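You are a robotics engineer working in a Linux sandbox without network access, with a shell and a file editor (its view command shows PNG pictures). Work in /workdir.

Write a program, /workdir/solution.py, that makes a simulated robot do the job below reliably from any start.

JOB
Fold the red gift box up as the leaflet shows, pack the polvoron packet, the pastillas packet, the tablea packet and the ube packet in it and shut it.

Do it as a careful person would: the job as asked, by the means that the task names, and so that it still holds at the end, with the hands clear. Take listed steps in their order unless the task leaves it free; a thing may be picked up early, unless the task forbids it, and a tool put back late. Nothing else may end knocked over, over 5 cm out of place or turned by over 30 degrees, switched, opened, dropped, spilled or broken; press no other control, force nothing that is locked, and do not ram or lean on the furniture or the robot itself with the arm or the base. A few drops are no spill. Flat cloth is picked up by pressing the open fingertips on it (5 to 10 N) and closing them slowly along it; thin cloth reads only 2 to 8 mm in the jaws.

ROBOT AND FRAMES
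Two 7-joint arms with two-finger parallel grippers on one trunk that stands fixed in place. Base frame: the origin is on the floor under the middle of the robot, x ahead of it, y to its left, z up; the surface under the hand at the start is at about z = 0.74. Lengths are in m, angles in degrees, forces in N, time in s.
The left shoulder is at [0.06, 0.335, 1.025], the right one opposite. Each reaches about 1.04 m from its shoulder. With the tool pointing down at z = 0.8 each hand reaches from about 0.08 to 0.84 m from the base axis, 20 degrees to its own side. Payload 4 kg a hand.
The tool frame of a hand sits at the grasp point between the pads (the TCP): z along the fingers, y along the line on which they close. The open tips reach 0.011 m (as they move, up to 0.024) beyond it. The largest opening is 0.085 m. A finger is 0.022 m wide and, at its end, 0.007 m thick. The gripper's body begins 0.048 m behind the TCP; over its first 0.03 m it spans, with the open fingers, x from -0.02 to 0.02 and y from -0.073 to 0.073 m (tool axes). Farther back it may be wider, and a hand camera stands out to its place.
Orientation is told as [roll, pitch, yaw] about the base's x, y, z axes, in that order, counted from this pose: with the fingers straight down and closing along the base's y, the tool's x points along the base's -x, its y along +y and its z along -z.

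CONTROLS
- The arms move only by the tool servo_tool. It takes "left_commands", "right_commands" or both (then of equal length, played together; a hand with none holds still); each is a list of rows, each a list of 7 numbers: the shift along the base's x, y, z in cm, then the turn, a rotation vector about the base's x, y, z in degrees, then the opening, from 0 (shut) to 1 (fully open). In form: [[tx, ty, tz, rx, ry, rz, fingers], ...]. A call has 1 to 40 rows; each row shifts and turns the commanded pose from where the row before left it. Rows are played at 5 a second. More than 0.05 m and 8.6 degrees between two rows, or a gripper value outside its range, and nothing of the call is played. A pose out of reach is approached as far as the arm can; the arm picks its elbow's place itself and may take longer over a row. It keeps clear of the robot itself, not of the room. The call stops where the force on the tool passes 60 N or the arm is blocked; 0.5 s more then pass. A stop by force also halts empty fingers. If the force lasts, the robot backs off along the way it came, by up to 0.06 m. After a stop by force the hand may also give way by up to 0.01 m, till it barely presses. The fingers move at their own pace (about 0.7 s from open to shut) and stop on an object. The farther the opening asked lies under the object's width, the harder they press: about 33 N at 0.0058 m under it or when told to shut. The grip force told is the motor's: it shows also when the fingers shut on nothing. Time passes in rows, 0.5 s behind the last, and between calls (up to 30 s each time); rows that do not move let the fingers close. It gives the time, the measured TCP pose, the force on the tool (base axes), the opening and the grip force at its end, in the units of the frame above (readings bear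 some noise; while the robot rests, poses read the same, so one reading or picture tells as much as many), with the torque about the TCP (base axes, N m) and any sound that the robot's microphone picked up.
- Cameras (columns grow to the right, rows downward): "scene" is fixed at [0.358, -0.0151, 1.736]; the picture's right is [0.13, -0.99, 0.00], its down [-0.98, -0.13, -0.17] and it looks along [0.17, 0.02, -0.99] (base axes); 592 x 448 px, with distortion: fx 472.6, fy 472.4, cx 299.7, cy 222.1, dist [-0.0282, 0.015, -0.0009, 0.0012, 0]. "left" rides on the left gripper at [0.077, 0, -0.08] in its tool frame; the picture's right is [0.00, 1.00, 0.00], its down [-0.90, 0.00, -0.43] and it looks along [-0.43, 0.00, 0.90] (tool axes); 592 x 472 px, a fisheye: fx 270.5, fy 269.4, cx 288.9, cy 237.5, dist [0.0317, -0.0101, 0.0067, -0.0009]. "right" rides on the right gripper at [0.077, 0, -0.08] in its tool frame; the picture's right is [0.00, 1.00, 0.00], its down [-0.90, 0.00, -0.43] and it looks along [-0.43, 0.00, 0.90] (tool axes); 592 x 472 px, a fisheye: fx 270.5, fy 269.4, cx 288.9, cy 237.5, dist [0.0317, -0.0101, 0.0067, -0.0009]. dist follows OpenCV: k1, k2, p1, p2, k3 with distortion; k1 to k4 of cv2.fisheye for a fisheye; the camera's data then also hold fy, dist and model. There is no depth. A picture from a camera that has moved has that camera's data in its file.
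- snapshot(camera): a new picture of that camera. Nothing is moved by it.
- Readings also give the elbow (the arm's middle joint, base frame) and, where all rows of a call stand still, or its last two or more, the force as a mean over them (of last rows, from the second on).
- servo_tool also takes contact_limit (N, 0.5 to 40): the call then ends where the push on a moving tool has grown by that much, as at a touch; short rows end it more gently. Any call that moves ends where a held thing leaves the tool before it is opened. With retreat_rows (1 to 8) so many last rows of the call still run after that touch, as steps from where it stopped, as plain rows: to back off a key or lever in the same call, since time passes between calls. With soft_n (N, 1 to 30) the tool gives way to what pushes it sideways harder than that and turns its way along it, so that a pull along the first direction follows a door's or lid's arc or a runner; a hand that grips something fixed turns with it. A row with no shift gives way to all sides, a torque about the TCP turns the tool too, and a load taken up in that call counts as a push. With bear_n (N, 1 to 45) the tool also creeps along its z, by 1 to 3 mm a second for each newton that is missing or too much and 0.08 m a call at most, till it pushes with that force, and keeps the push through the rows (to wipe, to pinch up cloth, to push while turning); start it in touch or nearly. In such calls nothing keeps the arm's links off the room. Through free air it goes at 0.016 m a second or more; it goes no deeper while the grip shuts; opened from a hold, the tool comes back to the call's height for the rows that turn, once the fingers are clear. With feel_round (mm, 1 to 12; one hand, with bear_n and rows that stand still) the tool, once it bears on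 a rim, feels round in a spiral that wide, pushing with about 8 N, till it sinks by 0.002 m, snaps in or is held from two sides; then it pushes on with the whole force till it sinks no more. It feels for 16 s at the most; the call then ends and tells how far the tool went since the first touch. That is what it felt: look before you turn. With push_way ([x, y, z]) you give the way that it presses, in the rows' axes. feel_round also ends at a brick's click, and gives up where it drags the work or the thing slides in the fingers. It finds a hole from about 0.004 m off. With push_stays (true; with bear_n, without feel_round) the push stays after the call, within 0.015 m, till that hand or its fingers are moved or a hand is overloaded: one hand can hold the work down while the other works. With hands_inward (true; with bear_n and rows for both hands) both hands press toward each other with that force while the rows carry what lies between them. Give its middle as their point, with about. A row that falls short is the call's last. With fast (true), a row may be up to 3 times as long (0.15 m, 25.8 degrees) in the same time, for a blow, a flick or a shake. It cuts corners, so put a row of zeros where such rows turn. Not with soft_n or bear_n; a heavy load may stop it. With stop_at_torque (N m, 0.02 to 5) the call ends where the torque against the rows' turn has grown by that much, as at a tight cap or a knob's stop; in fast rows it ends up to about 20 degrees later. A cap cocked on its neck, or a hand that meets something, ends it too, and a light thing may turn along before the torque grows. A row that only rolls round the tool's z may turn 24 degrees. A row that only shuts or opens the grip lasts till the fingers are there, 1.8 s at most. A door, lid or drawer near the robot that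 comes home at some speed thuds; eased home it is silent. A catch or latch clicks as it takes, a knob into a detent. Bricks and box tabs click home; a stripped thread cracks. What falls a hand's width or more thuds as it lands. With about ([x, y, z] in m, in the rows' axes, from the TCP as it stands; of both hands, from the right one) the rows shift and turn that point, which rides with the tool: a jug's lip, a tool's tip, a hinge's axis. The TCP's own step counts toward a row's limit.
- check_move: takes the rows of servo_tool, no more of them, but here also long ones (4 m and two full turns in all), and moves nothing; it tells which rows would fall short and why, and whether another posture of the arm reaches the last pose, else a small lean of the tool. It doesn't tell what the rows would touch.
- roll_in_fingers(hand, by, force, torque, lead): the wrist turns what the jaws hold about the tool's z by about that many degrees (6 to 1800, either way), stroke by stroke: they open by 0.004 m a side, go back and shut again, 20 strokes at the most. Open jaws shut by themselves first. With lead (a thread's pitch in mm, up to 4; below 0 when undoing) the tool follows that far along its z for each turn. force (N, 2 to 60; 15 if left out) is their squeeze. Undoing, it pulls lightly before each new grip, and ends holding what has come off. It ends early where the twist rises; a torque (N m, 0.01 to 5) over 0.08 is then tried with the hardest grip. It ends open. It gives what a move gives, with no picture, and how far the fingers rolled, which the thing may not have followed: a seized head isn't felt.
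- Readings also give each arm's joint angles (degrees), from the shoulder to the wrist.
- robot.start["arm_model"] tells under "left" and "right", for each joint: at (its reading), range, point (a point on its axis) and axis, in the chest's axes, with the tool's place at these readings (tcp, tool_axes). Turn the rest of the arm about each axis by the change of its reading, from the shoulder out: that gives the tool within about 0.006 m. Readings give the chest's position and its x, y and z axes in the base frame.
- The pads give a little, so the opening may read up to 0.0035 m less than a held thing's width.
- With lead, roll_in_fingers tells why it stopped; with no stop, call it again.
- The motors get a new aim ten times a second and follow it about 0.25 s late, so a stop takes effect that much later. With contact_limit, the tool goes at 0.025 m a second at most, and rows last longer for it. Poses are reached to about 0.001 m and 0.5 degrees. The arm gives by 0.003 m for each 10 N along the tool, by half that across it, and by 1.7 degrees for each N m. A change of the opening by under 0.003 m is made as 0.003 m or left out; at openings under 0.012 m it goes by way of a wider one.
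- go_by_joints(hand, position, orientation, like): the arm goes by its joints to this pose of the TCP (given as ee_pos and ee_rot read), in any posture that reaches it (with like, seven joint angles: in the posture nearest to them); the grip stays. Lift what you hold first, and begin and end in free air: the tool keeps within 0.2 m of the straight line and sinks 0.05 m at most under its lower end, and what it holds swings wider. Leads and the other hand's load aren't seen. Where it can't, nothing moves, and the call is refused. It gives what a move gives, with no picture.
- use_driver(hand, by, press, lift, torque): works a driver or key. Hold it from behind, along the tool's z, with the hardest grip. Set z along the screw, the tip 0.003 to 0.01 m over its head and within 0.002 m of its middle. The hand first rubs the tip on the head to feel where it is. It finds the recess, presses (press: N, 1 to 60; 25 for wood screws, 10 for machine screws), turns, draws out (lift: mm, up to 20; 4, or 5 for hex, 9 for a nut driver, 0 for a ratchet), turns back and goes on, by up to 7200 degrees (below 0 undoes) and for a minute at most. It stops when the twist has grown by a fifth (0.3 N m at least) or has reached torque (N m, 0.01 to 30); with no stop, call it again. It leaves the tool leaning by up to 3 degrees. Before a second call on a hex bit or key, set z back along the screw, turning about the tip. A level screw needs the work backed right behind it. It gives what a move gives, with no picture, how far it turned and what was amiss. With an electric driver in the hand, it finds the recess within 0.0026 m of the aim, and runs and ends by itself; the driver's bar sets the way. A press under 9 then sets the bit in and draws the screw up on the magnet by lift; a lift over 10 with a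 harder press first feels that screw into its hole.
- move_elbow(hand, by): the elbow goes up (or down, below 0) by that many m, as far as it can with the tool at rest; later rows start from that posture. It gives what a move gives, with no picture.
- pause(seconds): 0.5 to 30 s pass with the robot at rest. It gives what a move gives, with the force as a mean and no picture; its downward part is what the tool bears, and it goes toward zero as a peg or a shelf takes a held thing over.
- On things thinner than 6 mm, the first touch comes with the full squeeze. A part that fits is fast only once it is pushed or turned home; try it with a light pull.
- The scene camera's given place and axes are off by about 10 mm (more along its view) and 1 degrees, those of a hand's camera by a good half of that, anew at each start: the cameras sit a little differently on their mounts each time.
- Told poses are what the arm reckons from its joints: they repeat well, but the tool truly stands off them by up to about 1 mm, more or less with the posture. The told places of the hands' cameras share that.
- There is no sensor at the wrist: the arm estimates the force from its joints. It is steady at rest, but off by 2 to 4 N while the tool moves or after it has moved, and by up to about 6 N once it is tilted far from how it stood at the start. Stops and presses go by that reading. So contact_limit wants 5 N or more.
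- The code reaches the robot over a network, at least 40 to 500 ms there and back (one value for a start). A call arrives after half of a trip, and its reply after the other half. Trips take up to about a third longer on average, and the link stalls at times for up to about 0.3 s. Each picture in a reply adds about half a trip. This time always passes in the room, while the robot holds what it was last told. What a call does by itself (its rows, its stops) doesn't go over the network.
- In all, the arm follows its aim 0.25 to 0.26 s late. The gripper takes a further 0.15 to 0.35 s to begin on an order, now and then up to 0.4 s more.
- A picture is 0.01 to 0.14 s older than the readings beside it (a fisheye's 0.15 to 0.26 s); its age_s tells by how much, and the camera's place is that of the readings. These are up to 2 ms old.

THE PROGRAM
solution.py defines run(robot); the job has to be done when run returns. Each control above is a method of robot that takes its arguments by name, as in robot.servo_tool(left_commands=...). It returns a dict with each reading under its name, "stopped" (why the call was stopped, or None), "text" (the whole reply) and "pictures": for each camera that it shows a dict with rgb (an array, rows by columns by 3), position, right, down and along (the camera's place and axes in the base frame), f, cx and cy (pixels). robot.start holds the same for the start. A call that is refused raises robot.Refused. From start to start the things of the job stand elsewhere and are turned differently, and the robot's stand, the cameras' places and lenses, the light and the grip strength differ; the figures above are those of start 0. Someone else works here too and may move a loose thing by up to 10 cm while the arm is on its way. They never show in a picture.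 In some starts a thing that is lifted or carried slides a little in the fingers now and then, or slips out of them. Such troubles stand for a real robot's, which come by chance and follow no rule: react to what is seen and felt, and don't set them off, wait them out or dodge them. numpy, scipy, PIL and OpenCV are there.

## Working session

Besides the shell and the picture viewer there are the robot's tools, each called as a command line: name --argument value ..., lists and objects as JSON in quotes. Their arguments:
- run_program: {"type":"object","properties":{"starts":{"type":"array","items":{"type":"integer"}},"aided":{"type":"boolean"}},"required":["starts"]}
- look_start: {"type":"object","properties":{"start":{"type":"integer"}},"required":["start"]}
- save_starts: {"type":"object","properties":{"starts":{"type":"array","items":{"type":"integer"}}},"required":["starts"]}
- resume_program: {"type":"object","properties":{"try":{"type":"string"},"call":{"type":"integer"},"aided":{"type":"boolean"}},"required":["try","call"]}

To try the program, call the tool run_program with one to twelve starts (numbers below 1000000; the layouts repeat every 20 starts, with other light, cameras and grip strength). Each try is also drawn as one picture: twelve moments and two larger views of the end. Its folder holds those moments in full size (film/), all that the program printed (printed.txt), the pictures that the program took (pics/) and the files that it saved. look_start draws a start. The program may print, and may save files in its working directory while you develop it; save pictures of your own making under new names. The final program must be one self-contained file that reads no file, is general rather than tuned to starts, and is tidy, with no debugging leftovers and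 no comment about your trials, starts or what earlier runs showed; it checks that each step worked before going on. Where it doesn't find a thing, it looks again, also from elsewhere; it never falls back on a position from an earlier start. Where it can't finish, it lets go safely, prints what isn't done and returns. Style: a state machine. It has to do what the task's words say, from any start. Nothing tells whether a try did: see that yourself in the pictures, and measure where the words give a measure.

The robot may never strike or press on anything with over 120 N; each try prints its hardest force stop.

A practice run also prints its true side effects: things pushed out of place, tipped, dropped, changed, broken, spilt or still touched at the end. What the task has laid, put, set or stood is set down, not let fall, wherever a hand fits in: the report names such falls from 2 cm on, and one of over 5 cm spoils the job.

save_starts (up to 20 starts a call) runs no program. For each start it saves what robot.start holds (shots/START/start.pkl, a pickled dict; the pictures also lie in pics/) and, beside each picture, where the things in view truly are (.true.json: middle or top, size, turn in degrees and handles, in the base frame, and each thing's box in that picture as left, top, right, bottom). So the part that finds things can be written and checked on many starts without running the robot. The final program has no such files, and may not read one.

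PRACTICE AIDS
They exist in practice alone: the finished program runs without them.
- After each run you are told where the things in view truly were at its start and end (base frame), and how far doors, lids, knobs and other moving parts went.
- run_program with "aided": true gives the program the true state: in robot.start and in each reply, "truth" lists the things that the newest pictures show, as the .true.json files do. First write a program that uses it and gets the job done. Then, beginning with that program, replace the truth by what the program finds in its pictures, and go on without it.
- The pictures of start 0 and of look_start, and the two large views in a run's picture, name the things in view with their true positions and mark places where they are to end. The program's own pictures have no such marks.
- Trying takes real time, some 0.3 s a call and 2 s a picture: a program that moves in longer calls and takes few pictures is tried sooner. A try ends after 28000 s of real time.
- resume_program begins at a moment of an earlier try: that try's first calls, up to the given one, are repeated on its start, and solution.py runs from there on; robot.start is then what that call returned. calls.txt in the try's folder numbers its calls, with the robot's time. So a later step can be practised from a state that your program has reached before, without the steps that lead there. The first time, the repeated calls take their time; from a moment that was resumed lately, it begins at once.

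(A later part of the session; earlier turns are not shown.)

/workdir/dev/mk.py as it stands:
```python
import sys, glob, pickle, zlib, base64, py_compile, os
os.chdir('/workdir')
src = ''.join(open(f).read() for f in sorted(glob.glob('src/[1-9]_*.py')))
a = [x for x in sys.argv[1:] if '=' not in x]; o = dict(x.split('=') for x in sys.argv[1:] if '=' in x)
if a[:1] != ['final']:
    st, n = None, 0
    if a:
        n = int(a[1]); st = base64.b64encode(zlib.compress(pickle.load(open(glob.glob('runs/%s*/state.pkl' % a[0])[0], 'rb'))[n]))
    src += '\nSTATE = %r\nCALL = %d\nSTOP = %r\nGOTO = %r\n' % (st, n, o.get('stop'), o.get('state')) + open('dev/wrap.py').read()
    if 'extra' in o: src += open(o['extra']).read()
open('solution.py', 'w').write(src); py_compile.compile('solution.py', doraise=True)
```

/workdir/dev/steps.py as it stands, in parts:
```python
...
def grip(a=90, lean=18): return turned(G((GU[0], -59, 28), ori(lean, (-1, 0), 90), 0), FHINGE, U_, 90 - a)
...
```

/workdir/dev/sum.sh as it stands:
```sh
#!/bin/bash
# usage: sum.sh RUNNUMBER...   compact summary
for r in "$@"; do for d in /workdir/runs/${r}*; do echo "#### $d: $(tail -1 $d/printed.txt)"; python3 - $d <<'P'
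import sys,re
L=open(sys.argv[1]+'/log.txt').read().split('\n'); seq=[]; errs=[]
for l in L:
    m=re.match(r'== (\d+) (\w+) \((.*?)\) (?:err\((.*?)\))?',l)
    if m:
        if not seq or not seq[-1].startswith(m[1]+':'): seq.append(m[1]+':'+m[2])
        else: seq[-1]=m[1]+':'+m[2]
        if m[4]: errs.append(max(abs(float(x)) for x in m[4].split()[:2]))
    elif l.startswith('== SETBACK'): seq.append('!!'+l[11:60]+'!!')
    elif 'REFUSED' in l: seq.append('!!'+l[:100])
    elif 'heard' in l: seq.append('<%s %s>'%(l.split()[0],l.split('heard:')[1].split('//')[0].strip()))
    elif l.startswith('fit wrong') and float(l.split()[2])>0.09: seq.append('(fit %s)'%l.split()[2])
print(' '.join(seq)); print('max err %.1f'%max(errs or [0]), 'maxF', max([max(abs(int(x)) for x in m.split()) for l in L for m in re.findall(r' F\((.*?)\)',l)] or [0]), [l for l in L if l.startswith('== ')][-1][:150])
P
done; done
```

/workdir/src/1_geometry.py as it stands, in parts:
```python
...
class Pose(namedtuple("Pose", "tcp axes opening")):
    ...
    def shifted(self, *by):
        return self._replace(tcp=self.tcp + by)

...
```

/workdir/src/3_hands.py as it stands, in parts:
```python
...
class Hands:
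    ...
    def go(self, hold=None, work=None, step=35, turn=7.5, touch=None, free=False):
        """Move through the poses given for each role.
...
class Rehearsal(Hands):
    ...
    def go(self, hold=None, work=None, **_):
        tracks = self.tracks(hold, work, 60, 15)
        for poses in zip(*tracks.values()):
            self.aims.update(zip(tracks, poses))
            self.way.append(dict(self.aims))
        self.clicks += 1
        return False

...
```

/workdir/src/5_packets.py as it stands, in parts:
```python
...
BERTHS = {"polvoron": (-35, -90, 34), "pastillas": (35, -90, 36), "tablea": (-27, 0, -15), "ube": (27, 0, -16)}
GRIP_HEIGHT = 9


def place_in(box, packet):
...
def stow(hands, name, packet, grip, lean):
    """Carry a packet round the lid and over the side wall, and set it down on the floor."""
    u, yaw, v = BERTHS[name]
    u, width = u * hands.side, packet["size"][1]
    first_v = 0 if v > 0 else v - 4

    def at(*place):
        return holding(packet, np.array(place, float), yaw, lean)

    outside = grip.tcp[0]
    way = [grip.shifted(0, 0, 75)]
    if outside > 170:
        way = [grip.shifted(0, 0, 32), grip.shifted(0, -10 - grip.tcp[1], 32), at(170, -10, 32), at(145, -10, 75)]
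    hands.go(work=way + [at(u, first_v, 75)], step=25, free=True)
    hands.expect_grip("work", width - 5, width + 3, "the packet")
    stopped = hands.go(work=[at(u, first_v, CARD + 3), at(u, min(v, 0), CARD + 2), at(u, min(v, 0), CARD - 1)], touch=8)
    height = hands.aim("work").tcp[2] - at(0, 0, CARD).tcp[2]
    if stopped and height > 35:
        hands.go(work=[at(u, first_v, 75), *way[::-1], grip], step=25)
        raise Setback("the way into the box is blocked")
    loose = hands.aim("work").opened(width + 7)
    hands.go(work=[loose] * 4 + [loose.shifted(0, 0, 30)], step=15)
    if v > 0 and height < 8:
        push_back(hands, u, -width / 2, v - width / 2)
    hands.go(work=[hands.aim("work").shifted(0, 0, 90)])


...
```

```bash
cd /workdir; python3 - <<'E'
p='src/5_packets.py'; s=open(p).read()
s=s.replace('''GRIP_HEIGHT = 9
''','''GRIP_HEIGHT = 9
OVER_WALL = 88  # leaves room for a packet that has slid down in the fingers
''')
s=s.replace('''    way = [grip.shifted(0, 0, 75)]
''','''    way = [grip.shifted(0, 0, OVER_WALL)]
''')
s=s.replace('''        way = [grip.shifted(0, 0, 32), grip.shifted(0, -10 - grip.tcp[1], 32), at(170, -10, 32), at(145, -10, 75)]
    hands.go(work=way + [at(u, first_v, 75)], step=25, free=True)
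''','''        way = [grip.shifted(0, 0, 40), grip.shifted(0, -10 - grip.tcp[1], 40), at(170, -10, 40), at(145, -10, OVER_WALL)]
    hands.go(work=way + [at(u, first_v, OVER_WALL)], step=25, free=True)
''')
s=s.replace('''        hands.go(work=[at(u, first_v, 75), *way[::-1], grip], step=25)
''','''        hands.go(work=[at(u, first_v, OVER_WALL), *way[::-1]], step=25)
        hands.go(work=[grip], touch=8)
''')
s=s.replace("if v > 0 and height < 8:","if v > 0 and height < 17:")
open(p,'w').write(s)
E
grep -h -A3 "stow:" runs/0[56]*/log.txt | grep -i "left the tool" | cut -c1-200 | head -20; grep -n "OVER_WALL\|, 40)" src/5_packets.py
```

```text
203 stow:1008  L(291 -10 63) F(0 -0 -0) w0 j107,29,41,69 box(2 -1 0) pol(300 -40 12 y-103 t0) stopped in row 6 (left hand): the held thing left the tool; the commanded pose is now the measured one
254 stow:1008  R(262 -10 65) F(-0 0 2) w0 j110,33,40,78 box(-2 -1 0) tab(294 -9 13 y-82 t0) stopped in row 7 (right hand): the held thing left the tool; the commanded pose is now the measured one
249 stow:1008  R(106 -11 107) F(-1 0 1) w0 j99,46,60,118 box(-0 0 -0) tab(150 -10 13 y0 t0) stopped in row 25 (right hand): the held thing left the tool; the commanded pose is now the measured one
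221 stow:1008  L(306 7 64) F(2 -1 -0) w0 j106,26,40,61 box(0 0 0) pas(305 58 10 y-88 t0) stopped in row 9 (left hand): the held thing left the tool; the commanded pose is now the measured one
248 stow:1018  R(205 -9 64) F(1 -2 0) w0 j106,45,48,106 box(0 -1 -0) ube(229 -10 9 y-34 t0) stopped in row 13 (right hand): the held thing left the tool; the commanded pose is now the measured one
213 stow:1018  L(274 -10 63) F(1 1 -2) w0 j108,24,39,44 box(-1 -1 0) pas(286 12 10 y-66 t0) stopped in row 6 (left hand): the held thing left the tool; the commanded pose is now the measured one
221 stow:1018  L(147 -10 103) F(0 0 -1) w0 j101,24,48,44 box(-0 -1 -0) pas(174 -10 10 y-87 t0) stopped in row 17 (left hand): the held thing left the tool; the commanded pose is now the measured one
237 stow:1045  R(144 -9 107) F(-0 1 1) w0 j98,42,57,121 box(-1 -1 -1) tab(176 -7 12 y-4 t0) stopped in row 19 (right hand): the held thing left the tool; the commanded pose is now the measured one
264 stow:1045  R(316 -9 65) F(-1 -0 1) w0 j112,28,38,64 box(-1 -1 0) ube(332 -5 9 y-98 t0) stopped in row 5 (right hand): the held thing left the tool; the commanded pose is now the measured one
6:OVER_WALL = 88  # leaves room for a packet that has slid down in the fingers
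59:    way = [grip.shifted(0, 0, OVER_WALL)]
61:        way = [grip.shifted(0, 0, 40), grip.shifted(0, -10 - grip.tcp[1], 40), at(170, -10, 40), at(145, -10, OVER_WALL)]
62:    hands.go(work=way + [at(u, first_v, OVER_WALL)], step=25, free=True)
67:        hands.go(work=[at(u, first_v, OVER_WALL), *way[::-1]], step=25)
```

```bash
cd /workdir; grep -l "tab(150 -10 13\|pas(174 -10 10\|tab(176 -7 12" runs/*/log.txt; ls runs/064_start4; tail -5 runs/064_start4/printed.txt; tail -3 runs/064_start4/calls.txt | cut -c1-200; python3 dev/mk.py 064_start16 115
```

```text
runs/055_start4/log.txt
runs/056_start14/log.txt
runs/064_start15/log.txt
calls.txt
film
film.png
log.txt
pics
pics.pkl
printed.txt
solution.py
state.pkl
pack: the way into the box is blocked
pack: the packet is not in the fingers
The box is folded, packed and shut.
363 737.2 s servo_tool
364 737.3 s snapshot
365 737.6 s snapshot
```

resume_program --try "064_start16" --call 115 --aided true

```text
start 16: the program ran to its end; ended at 732 s after 269 calls; force stops 0; side effects: none; picture: runs/065_start16/film.png
truly, at the start (base frame, m): red gift box middle [0.342, 0.099, 0.741], turned -111.0 degrees; polvoron packet middle [0.375, 0.387, 0.751], turned -98.0 degrees; red gift box inside top [0.346, 0.098, 0.743], turned -111.0 degrees; pastillas packet middle [0.5, 0.387, 0.75], turned -115.0 degrees; tablea packet middle [0.37, -0.21, 0.752], turned -79.0 degrees; ube packet middle [0.496, -0.181, 0.749], turned -76.0 degrees; red gift box right lid wing middle [0.474, -0.063, 0.741], turned to 0.0 degrees (shut 90.0, open 0.0); red gift box right back ear middle [0.385, -0.041, 0.741], turned to 0.0 degrees (shut 90.0, open 0.0); red gift box lid middle [0.51, 0.036, 0.741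], turned to -0.0 degrees (shut 90.0, open 0.0); red gift box back wall middle [0.427, 0.067, 0.741], turned to -0.0 degrees (shut 90.0, open 0.0); red gift box tuck flap middle [0.59, 0.006, 0.741], turned to -0.0 degrees (shut 90.0, open 0.0); red gift box right outer wall middle [0.298, -0.018, 0.741], turned to -0.0 degrees (shut 90.0, open 0.0); red gift box left inner wall middle [0.41, 0.281, 0.741], turned to 0.0 degrees (shut 90.0, open 0.0); red gift box right wall top middle [0.286, -0.05, 0.741], turned to 0.0 degrees (shut 90.0, open 0.0); red gift box right inner wall middle [0.274, -0.083, 0.741], turned to 0.0 degrees (shut 90.0, open 0.0); red gift box left wall top middle [0.398, 0.249, 0.741], turned to 0.0 degrees (shut 90.0, open 0.0)
truly, at the end (base frame, m): red gift box middle [0.479, 0.002, 0.741], turned -90.0 degrees; red gift box right wall top middle [0.479, -0.089, 0.805], turned to 89.9 degrees (shut 90.0, open 0.0); red gift box left wall top middle [0.479, 0.092, 0.805], turned to 87.5 degrees (shut 90.0, open 0.0); red gift box right outer wall middle [0.479, -0.092, 0.773], turned to 89.6 degrees (shut 90.0, open 0.0); red gift box left outer wall middle [0.479, 0.095, 0.773], turned to 89.6 degrees (shut 90.0, open 0.0); red gift box right lid wing middle [0.48, -0.08, 0.779], turned to 90.9 degrees (shut 90.0, open 0.0); red gift box right inner wall middle [0.479, -0.085, 0.774], turned to 89.4 degrees (shut 90.0, open 0.0); red gift box left lid wing middle [0.48, 0.083, 0.779], turned to 90.8 degrees (shut 90.0, open 0.0); red gift box left inner wall middle [0.479, 0.088, 0.774], turned to 91.8 degrees (shut 90.0, open 0.0); red gift box lid middle [0.48, 0.002, 0.802], turned to 91.2 degrees (shut 90.0, open 0.0); red gift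 box back wall middle [0.538, 0.002, 0.773], turned to 91.1 degrees (shut 90.0, open 0.0); red gift box front wall middle [0.42, 0.002, 0.773], turned to 89.3 degrees (shut 90.0, open 0.0); box leaflet middle [0.772, 0.057, 0.873], turned -97.0 degrees
truly, parts that move: red gift box right lid wing turns from 90 (shut) to 0 (open) degrees: 0 at the start, -0.7 to 171.4 on the way, 90.9 at the end; red gift box right back ear turns from 90 (shut) to 0 (open) degrees: 0 at the start, -10.9 to 162.4 on the way, 89.5 at the end; red gift box lid turns from 90 (shut) to 0 (open) degrees: -0 at the start, -42.9 to 91.2 on the way, 91.2 at the end; red gift box back wall turns from 90 (shut) to 0 (open) degrees: -0 at the start, -0.6 to 147.7 on the way, 91.1 at the end; red gift box tuck flap turns from 90 (shut) to 0 (open) degrees: -0 at the start, -0.4 to 113.3 on the way, 88.4 at the end; red gift box right outer wall turns from 90 (shut) to 0 (open) degrees: -0 at the start, -0 to 90.4 on the way, 89.6 at the end; red gift box left inner wall turns from 90 (shut) to 0 (open) degrees: 0 at the start, -0.1 to 100.5 on the way, 91.8 at the end; red gift box right wall top turns from 90 (shut) to 0 (open) degrees: 0 at the start, 0 to 99 on the way, 89.9 at the end
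pack: the pastillas packet is not where it was
The box is folded, packed and shut.
```

```bash
cd /workdir; dev/sum.sh 065; grep "^==" runs/065_start16/log.txt | cut -c1-120
```

```text
#### /workdir/runs/065_start16: The box is folded, packed and shut.
115:ears 153:sides <196 click, click> 207:sides <234 click, click> 242:pack 259:pack !!the pastillas packet is not where it was!! 268:pack 285:pack 299:pack 313:flaps 338:flaps 350:shut 384:end
max err 1.7 maxF 37 == 384 end (480 3 -0.3) err(0.7 1.2 -0.3) Lid 103/91 T 89/88 LWg 102/91 RWg 69/91
== 115 ears (466 89 0.0)  F 61 B 61 Lid -16 LFE 82 LBE 82 LI 7 RBE -8
== 153 ears (446 39 -24.3) err(-0.2 1.5 -0.3) F 61/61 B 61/62 Lid -17/-17 LFE 83/82 LBE 82/80 LI 5/-0 RFE 82/84 RBE 84/8
== 153 sides (446 39 -24.3) err(-0.2 1.5 -0.3) F 61/61 B 61/62 Lid -17/-17 LFE 83/82 LBE 82/80 LI 5/-0 RFE 82/84 RBE 84/
== 207 sides (446 39 -24.8) err(-0.2 0.5 0.2) Lid -18/-17 RFE 82/84 RBE 84/86
== 242 sides (427 71 -0.6) err(0.6 0.1 -0.6) Lid -17/-17
== 242 pack (427 71 -0.6) err(0.6 0.1 -0.6) Lid -17/-17
== 259 pack (428 71 -0.8) err(1.4 0.2 0.2) Lid -17/-17
== 259 pack (428 71 -0.8) err(1.4 0.2 0.2) Lid -17/-17
== SETBACK the pastillas packet is not where it was
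== 268 pack (428 71 -0.7) err(1.3 0.2 0.3) Lid -17/-17
== 285 pack (429 71 -0.6) err(1.2 0.3 -0.6) Lid -17/-17
== 285 pack (429 71 -0.6) err(1.2 0.3 -0.6) Lid -17/-17
== 299 pack (429 71 -0.7) err(1.3 0.5 -0.7) Lid -17/-17
== 299 pack (429 71 -0.7) err(1.3 0.5 -0.7) Lid -17/-17
== 313 pack (429 71 -0.6) err(1.4 -0.1 -0.6) Lid -17/-17
== 313 pack (429 71 -0.6) err(1.4 -0.1 -0.6) Lid -17/-17
== 313 flaps (429 71 -0.6) err(1.4 -0.1 -0.6) Lid -17/-17
== 338 flaps (481 2 -0.3) err(1.7 0.7 -0.3) Lid -16/-17 T 59/60 RWg 82/91
== 350 flaps (481 3 -0.1) err(1.6 0.8 -0.1) Lid -16/-17 T 59/60 LWg 102/91 RWg 81/91
== 350 shut (481 3 -0.1) err(1.6 0.8 -0.1) Lid -16/-17 T 59/60 LWg 102/91 RWg 81/91
== 384 shut (480 3 -0.3) err(0.7 1.2 -0.3) Lid 103/91 T 89/88 LWg 102/91 RWg 69/91
== 384 end (480 3 -0.3) err(0.7 1.2 -0.3) Lid 103/91 T 89/88 LWg 102/91 RWg 69/91
```

View /workdir/runs/065_start16/film.png

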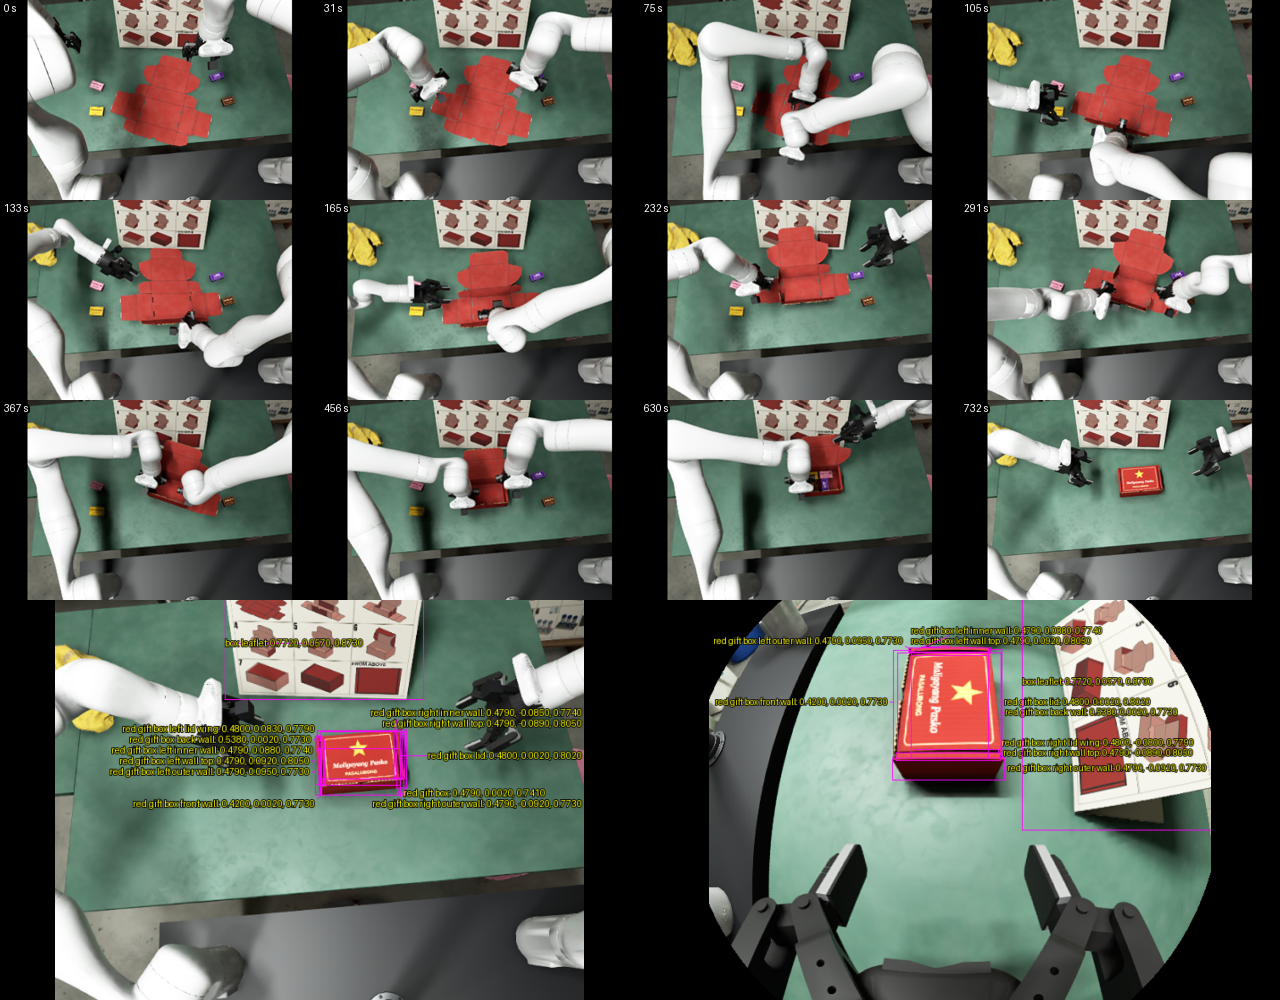

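```bash
cd /workdir; python3 dev/mk.py
```

```text
(no output)
```

run_program --starts '[20,21,22,23,24,25,26,27,28,29]' --aided true

```text
start 20: the program ran to its end; ended at 817 s after 350 calls; force stops 0; side effects: none; picture: runs/066_start20/film.png
truly, at the start (base frame, m): red gift box middle [0.475, -0.033, 0.741], turned -65.0 degrees; polvoron packet middle [0.429, 0.309, 0.751], turned -70.0 degrees; red gift box inside top [0.478, -0.031, 0.743], turned -65.0 degrees; pastillas packet middle [0.553, 0.265, 0.75], turned -67.0 degrees; tablea packet middle [0.425, -0.326, 0.752], turned -103.0 degrees; ube packet middle [0.588, -0.296, 0.749], turned -91.0 degrees; red gift box left back ear middle [0.505, 0.111, 0.741], turned to 0.0 degrees (shut 90.0, open 0.0); red gift box left lid wing middle [0.592, 0.14, 0.741], turned to 0.0 degrees (shut 90.0, open 0.0); red gift box left inner wall middle [0.391, 0.143, 0.741], turned to 0.0 degrees (shut 90.0, open 0.0); red gift box left wall top middle [0.406, 0.112, 0.741], turned to 0.0 degrees (shut 90.0, open 0.0); red gift box left outer wall middle [0.421, 0.08, 0.741], turned to -0.0 degrees (shut 90.0, open 0.0); red gift box right inner wall middle [0.558, -0.208, 0.741], turned to 0.0 degrees (shut 90.0, open 0.0); red gift box right front ear middle [0.444, -0.176, 0.741], turned to -0.0 degrees (shut 90.0, open 0.0); red gift box right wall top middle [0.543, -0.177, 0.741], turned to 0.0 degrees (shut 90.0, open 0.0); red gift box right outer wall middle [0.528, -0.146, 0.741], turned to -0.0 degrees (shut 90.0, open 0.0); red gift box back wall middle [0.557, 0.006, 0.741], turned to -0.0 degrees (shut 90.0, open 0.0)
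truly, at the end (base frame, m): red gift box right wall top middle [0.483, -0.095, 0.805], turned to 88.2 degrees (shut 90.0, open 0.0); red gift box left wall top middle [0.484, 0.085, 0.804], turned to 92.5 degrees (shut 90.0, open 0.0); red gift box right outer wall middle [0.483, -0.099, 0.773], turned to 89.6 degrees (shut 90.0, open 0.0); red gift box left outer wall middle [0.484, 0.088, 0.773], turned to 89.6 degrees (shut 90.0, open 0.0); red gift box left lid wing middle [0.485, 0.076, 0.779], turned to 92.0 degrees (shut 90.0, open 0.0); red gift box right lid wing middle [0.484, -0.086, 0.779], turned to 91.9 degrees (shut 90.0, open 0.0); red gift box right inner wall middle [0.483, -0.092, 0.774], turned to 91.2 degrees (shut 90.0, open 0.0); red gift box left inner wall middle [0.484, 0.081, 0.773], turned to 86.8 degrees (shut 90.0, open 0.0); red gift box lid middle [0.484, -0.005, 0.802], turned to 91.2 degrees (shut 90.0, open 0.0); red gift box back wall middle [0.542, -0.006, 0.773], turned to 91.1 degrees (shut 90.0, open 0.0); red gift box tuck flap middle [0.427, -0.005, 0.772], turned to 88.4 degrees (shut 90.0, open 0.0); red gift box front wall middle [0.424, -0.005, 0.773], turned to 89.2 degrees (shut 90.0, open 0.0); box leaflet middle [0.87, -0.044, 0.873], turned -97.0 degrees
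truly, parts that move: red gift box left back ear turns from 90 (shut) to 0 (open) degrees: 0 at the start, -10.9 to 160.2 on the way, 89.5 at the end; red gift box left lid wing turns from 90 (shut) to 0 (open) degrees: 0 at the start, -7.8 to 172 on the way, 92 at the end; red gift box left inner wall turns from 90 (shut) to 0 (open) degrees: 0 at the start, 0 to 99.9 on the way, 86.8 at the end; red gift box left wall top turns from 90 (shut) to 0 (open) degrees: 0 at the start, 0 to 99.2 on the way, 92.5 at the end; red gift box left outer wall turns from 90 (shut) to 0 (open) degrees: -0 at the start, -0 to 90.4 on the way, 89.6 at the end; red gift box right inner wall turns from 90 (shut) to 0 (open) degrees: 0 at the start, 0 to 99.8 on the way, 91.2 at the end; red gift box right front ear turns from 90 (shut) to 0 (open) degrees: -0 at the start, -0 to 163.4 on the way, 89.5 at the end; red gift box right wall top turns from 90 (shut) to 0 (open) degrees: 0 at the start, 0 to 99.1 on the way, 88.2 at the end
pack: the packet is not in the fingers
pack: the packet is not in the fingers
The box is folded, packed and shut.

start 21: the program ran to its end; ended at 448 s after 207 calls; force stops 0; side effects: none; picture: runs/066_start21/film.png
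truly, at the start (base frame, m): red gift box middle [0.476, 0.006, 0.741], turned -93.0 degrees; polvoron packet middle [0.434, 0.3, 0.751], turned -98.0 degrees; red gift box inside top [0.48, 0.006, 0.743], turned -93.0 degrees; pastillas packet middle [0.599, 0.321, 0.75], turned -95.0 degrees; tablea packet middle [0.449, -0.297, 0.752], turned -86.0 degrees; ube packet middle [0.56, -0.273, 0.749], turned -115.0 degrees; red gift box right inner wall middle [0.467, -0.188, 0.741], turned to 0.0 degrees (shut 90.0, open 0.0); red gift box right wall top middle [0.468, -0.153, 0.741], turned to 0.0 degrees (shut 90.0, open 0.0); red gift box right outer wall middle [0.47, -0.119, 0.741], turned to -0.0 degrees (shut 90.0, open 0.0); red gift box right back ear middle [0.559, -0.114, 0.741], turned to 0.0 degrees (shut 90.0, open 0.0); red gift box right front ear middle [0.381, -0.105, 0.741], turned to -0.0 degrees (shut 90.0, open 0.0); red gift box right lid wing middle [0.651, -0.108, 0.741], turned to 0.0 degrees (shut 90.0, open 0.0); red gift box back wall middle [0.567, 0.002, 0.741], turned to -0.0 degrees (shut 90.0, open 0.0); red gift box left inner wall middle [0.486, 0.2, 0.741], turned to 0.0 degrees (shut 90.0, open 0.0); red gift box left wall top middle [0.484, 0.166, 0.741], turned to 0.0 degrees (shut 90.0, open 0.0); red gift box left outer wall middle [0.482, 0.131, 0.741], turned to -0.0 degrees (shut 90.0, open 0.0)
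truly, at the end (base frame, m): red gift box middle [0.542, -0.076, 0.789], turned -143.0 degrees; polvoron packet middle [0.434, 0.3, 0.751], turned -98.0 degrees; red gift box inside top [0.544, -0.079, 0.787], turned -143.0 degrees; pastillas packet middle [0.599, 0.321, 0.75], turned -95.0 degrees; tablea packet middle [0.449, -0.297, 0.752], turned -86.0 degrees; red gift box right front ear middle [0.468, -0.135, 0.852], turned to 78.9 degrees (shut 90.0, open 0.0); red gift box right inner wall middle [0.486, -0.2, 0.836], turned to 61.4 degrees (shut 90.0, open 0.0); red gift box right wall top middle [0.459, -0.191, 0.819], turned to 13.1 degrees (shut 90.0, open 0.0); red gift box front wall middle [0.53, -0.06, 0.865], turned to 61.9 degrees (shut 90.0, open 0.0); red gift box right outer wall middle [0.463, -0.161, 0.803], turned to 49.9 degrees (shut 90.0, open 0.0); red gift box right back ear middle [0.502, -0.178, 0.774], turned to 82.2 degrees (shut 90.0, open 0.0); red gift box right lid wing middle [0.551, -0.262, 0.76], turned to -0.5 degrees (shut 90.0, open 0.0); red gift box left front ear middle [0.619, -0.02, 0.853], turned to 77.7 degrees (shut 90.0, open 0.0); red gift box back wall middle [0.582, -0.128, 0.75], turned to 70.2 degrees (shut 90.0, open 0.0); red gift box lid middle [0.634, -0.198, 0.76], turned to -14.6 degrees (shut 90.0, open 0.0); red gift box tuck flap middle [0.686, -0.265, 0.762], turned to 0.3 degrees (shut 90.0, open 0.0)
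truly, parts that move: red gift box right inner wall turns from 90 (shut) to 0 (open) degrees: 0 at the start, 0 to 104.4 on the way, 61.4 at the end; red gift box right wall top turns from 90 (shut) to 0 (open) degrees: 0 at the start, 0 to 45 on the way, 13.1 at the end; red gift box right outer wall turns from 90 (shut) to 0 (open) degrees: -0 at the start, -0 to 90.4 on the way, 49.9 at the end; red gift box right back ear turns from 90 (shut) to 0 (open) degrees: 0 at the start, -10.5 to 160.1 on the way, 82.2 at the end; red gift box right front ear turns from 90 (shut) to 0 (open) degrees: -0 at the start, -0.1 to 164 on the way, 78.9 at the end; red gift box right lid wing turns from 90 (shut) to 0 (open) degrees: 0 at the start, -1.2 to 0.8 on the way, -0.5 at the end; red gift box back wall turns from 90 (shut) to 0 (open) degrees: -0 at the start, -1.1 to 147.4 on the way, 70.2 at the end; red gift box left inner wall turns from 90 (shut) to 0 (open) degrees: 0 at the start, 0 to 4.7 on the way, 4.7 at the end
Not finished: the box is not to be made out; stopped at the step 'sides'.

start 22: the program ran to its end; ended at 657 s after 339 calls; force stops 0; side effects: none; picture: runs/066_start22/film.png
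truly, at the start (base frame, m): red gift box middle [0.382, -0.087, 0.741], turned -74.0 degrees; polvoron packet middle [0.343, 0.259, 0.751], turned -89.0 degrees; red gift box inside top [0.386, -0.086, 0.743], turned -74.0 degrees; pastillas packet middle [0.509, 0.231, 0.75], turned -82.0 degrees; tablea packet middle [0.372, -0.383, 0.752], turned -97.0 degrees; ube packet middle [0.46, -0.382, 0.749], turned -99.0 degrees; red gift box right inner wall middle [0.434, -0.274, 0.741], turned to 0.0 degrees (shut 90.0, open 0.0); red gift box left lid wing middle [0.527, 0.063, 0.741], turned to 0.0 degrees (shut 90.0, open 0.0); red gift box right wall top middle [0.425, -0.241, 0.741], turned to 0.0 degrees (shut 90.0, open 0.0); red gift box right back ear middle [0.499, -0.175, 0.741], turned to 0.0 degrees (shut 90.0, open 0.0); red gift box left back ear middle [0.436, 0.049, 0.741], turned to 0.0 degrees (shut 90.0, open 0.0); red gift box right outer wall middle [0.415, -0.207, 0.741], turned to -0.0 degrees (shut 90.0, open 0.0); red gift box lid middle [0.555, -0.039, 0.741], turned to -0.0 degrees (shut 90.0, open 0.0); red gift box tuck flap middle [0.637, -0.016, 0.741], turned to -0.0 degrees (shut 90.0, open 0.0); red gift box right lid wing middle [0.583, -0.14, 0.741], turned to 0.0 degrees (shut 90.0, open 0.0); red gift box back wall middle [0.469, -0.062, 0.741], turned to -0.0 degrees (shut 90.0, open 0.0)
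truly, at the end (base frame, m): red gift box right wall top middle [0.479, -0.091, 0.805], turned to 88.7 degrees (shut 90.0, open 0.0); red gift box left wall top middle [0.479, 0.089, 0.805], turned to 90.3 degrees (shut 90.0, open 0.0); red gift box left outer wall middle [0.479, 0.093, 0.773], turned to 89.6 degrees (shut 90.0, open 0.0); red gift box right outer wall middle [0.479, -0.095, 0.773], turned to 89.6 degrees (shut 90.0, open 0.0); red gift box right lid wing middle [0.48, -0.083, 0.779], turned to 89.6 degrees (shut 90.0, open 0.0); red gift box left lid wing middle [0.48, 0.081, 0.779], turned to 90.8 degrees (shut 90.0, open 0.0); red gift box right inner wall middle [0.479, -0.087, 0.774], turned to 90.6 degrees (shut 90.0, open 0.0); red gift box left inner wall middle [0.479, 0.085, 0.773], turned to 89.1 degrees (shut 90.0, open 0.0); red gift box lid middle [0.479, -0.001, 0.802], turned to 91.1 degrees (shut 90.0, open 0.0); red gift box back wall middle [0.538, -0.001, 0.773], turned to 91.2 degrees (shut 90.0, open 0.0); red gift box front wall middle [0.42, -0.001, 0.773], turned to 89.2 degrees (shut 90.0, open 0.0); box leaflet middle [0.797, -0.083, 0.873], turned -87.0 degrees
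truly, parts that move: red gift box right inner wall turns from 90 (shut) to 0 (open) degrees: 0 at the start, 0 to 100.4 on the way, 90.6 at the end; red gift box left lid wing turns from 90 (shut) to 0 (open) degrees: 0 at the start, -1 to 171.7 on the way, 90.8 at the end; red gift box right wall top turns from 90 (shut) to 0 (open) degrees: 0 at the start, 0 to 98 on the way, 88.7 at the end; red gift box right back ear turns from 90 (shut) to 0 (open) degrees: 0 at the start, -29.8 to 158.5 on the way, 89.5 at the end; red gift box left back ear turns from 90 (shut) to 0 (open) degrees: 0 at the start, -7.2 to 162 on the way, 89.5 at the end; red gift box right outer wall turns from 90 (shut) to 0 (open) degrees: -0 at the start, -0 to 90.4 on the way, 89.6 at the end; red gift box lid turns from 90 (shut) to 0 (open) degrees: -0 at the start, -36.2 to 91.1 on the way, 91.1 at the end; red gift box tuck flap turns from 90 (shut) to 0 (open) degrees: -0 at the start, -0 to 112.4 on the way, 88.5 at the end
pack: the packet is not in the fingers
The box is folded, packed and shut.

start 23: the program ran to its end; ended at 693 s after 340 calls; force stops 0; side effects: none; picture: runs/066_start23/film.png
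truly, at the start (base frame, m): red gift box middle [0.386, -0.011, 0.741], turned -121.0 degrees; polvoron packet middle [0.41, 0.255, 0.751], turned -90.0 degrees; red gift box inside top [0.39, -0.013, 0.743], turned -121.0 degrees; pastillas packet middle [0.546, 0.291, 0.75], turned -97.0 degrees; tablea packet middle [0.408, -0.312, 0.752], turned -86.0 degrees; ube packet middle [0.559, -0.287, 0.749], turned -85.0 degrees; red gift box right back ear middle [0.403, -0.157, 0.741], turned to 0.0 degrees (shut 90.0, open 0.0); red gift box left wall top middle [0.468, 0.126, 0.741], turned to 0.0 degrees (shut 90.0, open 0.0); red gift box left inner wall middle [0.486, 0.155, 0.741], turned to 0.0 degrees (shut 90.0, open 0.0); red gift box left outer wall middle [0.45, 0.096, 0.741], turned to -0.0 degrees (shut 90.0, open 0.0); red gift box right lid wing middle [0.487, -0.194, 0.741], turned to 0.0 degrees (shut 90.0, open 0.0); red gift box left front ear middle [0.369, 0.134, 0.741], turned to -0.0 degrees (shut 90.0, open 0.0); red gift box right wall top middle [0.304, -0.149, 0.741], turned to 0.0 degrees (shut 90.0, open 0.0); red gift box right outer wall middle [0.322, -0.119, 0.741], turned to -0.0 degrees (shut 90.0, open 0.0); red gift box right inner wall middle [0.287, -0.178, 0.741], turned to 0.0 degrees (shut 90.0, open 0.0); red gift box left back ear middle [0.522, 0.043, 0.741], turned to 0.0 degrees (shut 90.0, open 0.0)
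truly, at the end (base frame, m): red gift box right wall top middle [0.49, -0.09, 0.805], turned to 88.2 degrees (shut 90.0, open 0.0); red gift box left wall top middle [0.481, 0.09, 0.805], turned to 86.6 degrees (shut 90.0, open 0.0); red gift box right outer wall middle [0.49, -0.094, 0.773], turned to 89.6 degrees (shut 90.0, open 0.0); red gift box left outer wall middle [0.481, 0.093, 0.773], turned to 89.6 degrees (shut 90.0, open 0.0); red gift box right lid wing middle [0.49, -0.081, 0.779], turned to 91.2 degrees (shut 90.0, open 0.0); red gift box right inner wall middle [0.489, -0.086, 0.774], turned to 91.1 degrees (shut 90.0, open 0.0); red gift box left lid wing middle [0.483, 0.082, 0.779], turned to 89.6 degrees (shut 90.0, open 0.0); red gift box left inner wall middle [0.481, 0.086, 0.774], turned to 92.7 degrees (shut 90.0, open 0.0); red gift box lid middle [0.486, 0.0, 0.802], turned to 91.5 degrees (shut 90.0, open 0.0); red gift box tuck flap middle [0.429, -0.003, 0.772], turned to 88.1 degrees (shut 90.0, open 0.0); red gift box front wall middle [0.426, -0.003, 0.773], turned to 89.6 degrees (shut 90.0, open 0.0); red gift box back wall middle [0.544, 0.003, 0.773], turned to 90.8 degrees (shut 90.0, open 0.0); box leaflet middle [0.831, -0.017, 0.873], turned -86.0 degrees
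truly, parts that move: red gift box right back ear turns from 90 (shut) to 0 (open) degrees: 0 at the start, -33 to 156.7 on the way, 89.5 at the end; red gift box left wall top turns from 90 (shut) to 0 (open) degrees: 0 at the start, 0 to 98.6 on the way, 86.6 at the end; red gift box left inner wall turns from 90 (shut) to 0 (open) degrees: 0 at the start, 0 to 110 on the way, 92.7 at the end; red gift box left outer wall turns from 90 (shut) to 0 (open) degrees: -0 at the start, -0 to 90.4 on the way, 89.6 at the end; red gift box right lid wing turns from 90 (shut) to 0 (open) degrees: 0 at the start, -1.2 to 172 on the way, 91.2 at the end; red gift box left front ear turns from 90 (shut) to 0 (open) degrees: -0 at the start, -0.1 to 162.1 on the way, 89.5 at the end; red gift box right wall top turns from 90 (shut) to 0 (open) degrees: 0 at the start, 0 to 98.6 on the way, 88.2 at the end; red gift box right outer wall turns from 90 (shut) to 0 (open) degrees: -0 at the start, -0.3 to 90.4 on the way, 89.6 at the end
back: the back ear is not in the fingers
The box is folded, packed and shut.

start 24: the program ran to its end; ended at 709 s after 334 calls; force stops 0; side effects: none; picture: runs/066_start24/film.png
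truly, at the start (base frame, m): red gift box middle [0.444, -0.114, 0.741], turned -95.0 degrees; polvoron packet middle [0.424, 0.207, 0.751], turned -91.0 degrees; red gift box inside top [0.448, -0.114, 0.743], turned -95.0 degrees; pastillas packet middle [0.575, 0.189, 0.75], turned -76.0 degrees; tablea packet middle [0.426, -0.402, 0.752], turned -113.0 degrees; ube packet middle [0.576, -0.42, 0.749], turned -92.0 degrees; red gift box left wall top middle [0.457, 0.045, 0.741], turned to 0.0 degrees (shut 90.0, open 0.0); red gift box left inner wall middle [0.46, 0.08, 0.741], turned to 0.0 degrees (shut 90.0, open 0.0); red gift box left outer wall middle [0.454, 0.011, 0.741], turned to -0.0 degrees (shut 90.0, open 0.0); red gift box left front ear middle [0.364, 0.009, 0.741], turned to -0.0 degrees (shut 90.0, open 0.0); red gift box left back ear middle [0.542, -0.005, 0.741], turned to 0.0 degrees (shut 90.0, open 0.0); red gift box right inner wall middle [0.428, -0.307, 0.741], turned to 0.0 degrees (shut 90.0, open 0.0); red gift box right wall top middle [0.431, -0.273, 0.741], turned to 0.0 degrees (shut 90.0, open 0.0); red gift box front wall middle [0.354, -0.107, 0.741], turned to 0.0 degrees (shut 90.0, open 0.0); red gift box back wall middle [0.534, -0.121, 0.741], turned to -0.0 degrees (shut 90.0, open 0.0); red gift box left lid wing middle [0.632, -0.023, 0.741], turned to 0.0 degrees (shut 90.0, open 0.0)
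truly, at the end (base frame, m): red gift box left wall top middle [0.478, 0.09, 0.805], turned to 88.8 degrees (shut 90.0, open 0.0); red gift box right wall top middle [0.477, -0.09, 0.805], turned to 86.6 degrees (shut 90.0, open 0.0); red gift box left outer wall middle [0.478, 0.094, 0.773], turned to 89.6 degrees (shut 90.0, open 0.0); red gift box right outer wall middle [0.477, -0.093, 0.773], turned to 89.6 degrees (shut 90.0, open 0.0); red gift box left lid wing middle [0.479, 0.081, 0.779], turned to 92.3 degrees (shut 90.0, open 0.0); red gift box left inner wall middle [0.478, 0.086, 0.774], turned to 90.5 degrees (shut 90.0, open 0.0); red gift box right lid wing middle [0.478, -0.081, 0.779], turned to 91.6 degrees (shut 90.0, open 0.0); red gift box right inner wall middle [0.477, -0.086, 0.774], turned to 92.7 degrees (shut 90.0, open 0.0); red gift box lid middle [0.478, 0.0, 0.802], turned to 91.4 degrees (shut 90.0, open 0.0); red gift box back wall middle [0.536, 0.0, 0.773], turned to 90.9 degrees (shut 90.0, open 0.0); red gift box tuck flap middle [0.421, 0.0, 0.772], turned to 88.2 degrees (shut 90.0, open 0.0); red gift box front wall middle [0.418, 0.0, 0.773], turned to 89.4 degrees (shut 90.0, open 0.0); box leaflet middle [0.908, -0.104, 0.873], turned -90.0 degrees
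truly, parts that move: red gift box left wall top turns from 90 (shut) to 0 (open) degrees: 0 at the start, 0 to 98.6 on the way, 88.8 at the end; red gift box left inner wall turns from 90 (shut) to 0 (open) degrees: 0 at the start, 0 to 100.4 on the way, 90.5 at the end; red gift box left outer wall turns from 90 (shut) to 0 (open) degrees: -0 at the start, -0 to 90.4 on the way, 89.6 at the end; red gift box left front ear turns from 90 (shut) to 0 (open) degrees: -0 at the start, -0 to 162.2 on the way, 89.5 at the end; red gift box left back ear turns from 90 (shut) to 0 (open) degrees: 0 at the start, -13 to 159.9 on the way, 89.5 at the end; red gift box right inner wall turns from 90 (shut) to 0 (open) degrees: 0 at the start, 0 to 109.7 on the way, 92.7 at the end; red gift box right wall top turns from 90 (shut) to 0 (open) degrees: 0 at the start, 0 to 99 on the way, 86.6 at the end; red gift box front wall turns from 90 (shut) to 0 (open) degrees: 0 at the start, 0 to 127.5 on the way, 89.4 at the end
The box is folded, packed and shut.

start 25: the program ran to its end; ended at 681 s after 336 calls; force stops 0; side effects: none; picture: runs/066_start25/film.png
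truly, at the start (base frame, m): red gift box middle [0.528, 0.028, 0.741], turned -120.0 degrees; polvoron packet middle [0.529, 0.338, 0.751], turned -84.0 degrees; red gift box inside top [0.532, 0.026, 0.743], turned -120.0 degrees; pastillas packet middle [0.621, 0.348, 0.75], turned -102.0 degrees; tablea packet middle [0.512, -0.257, 0.752], turned -76.0 degrees; ube packet middle [0.659, -0.282, 0.749], turned -98.0 degrees; red gift box left inner wall middle [0.624, 0.197, 0.741], turned to 0.0 degrees (shut 90.0, open 0.0); red gift box left front ear middle [0.508, 0.173, 0.741], turned to -0.0 degrees (shut 90.0, open 0.0); red gift box left wall top middle [0.607, 0.167, 0.741], turned to 0.0 degrees (shut 90.0, open 0.0); red gift box left outer wall middle [0.59, 0.136, 0.741], turned to -0.0 degrees (shut 90.0, open 0.0); red gift box right inner wall middle [0.432, -0.141, 0.741], turned to 0.0 degrees (shut 90.0, open 0.0); red gift box right back ear middle [0.548, -0.117, 0.741], turned to 0.0 degrees (shut 90.0, open 0.0); red gift box right wall top middle [0.449, -0.111, 0.741], turned to 0.0 degrees (shut 90.0, open 0.0); red gift box right outer wall middle [0.466, -0.081, 0.741], turned to -0.0 degrees (shut 90.0, open 0.0); red gift box right lid wing middle [0.633, -0.153, 0.741], turned to 0.0 degrees (shut 90.0, open 0.0); red gift box left back ear middle [0.663, 0.085, 0.741], turned to 0.0 degrees (shut 90.0, open 0.0)
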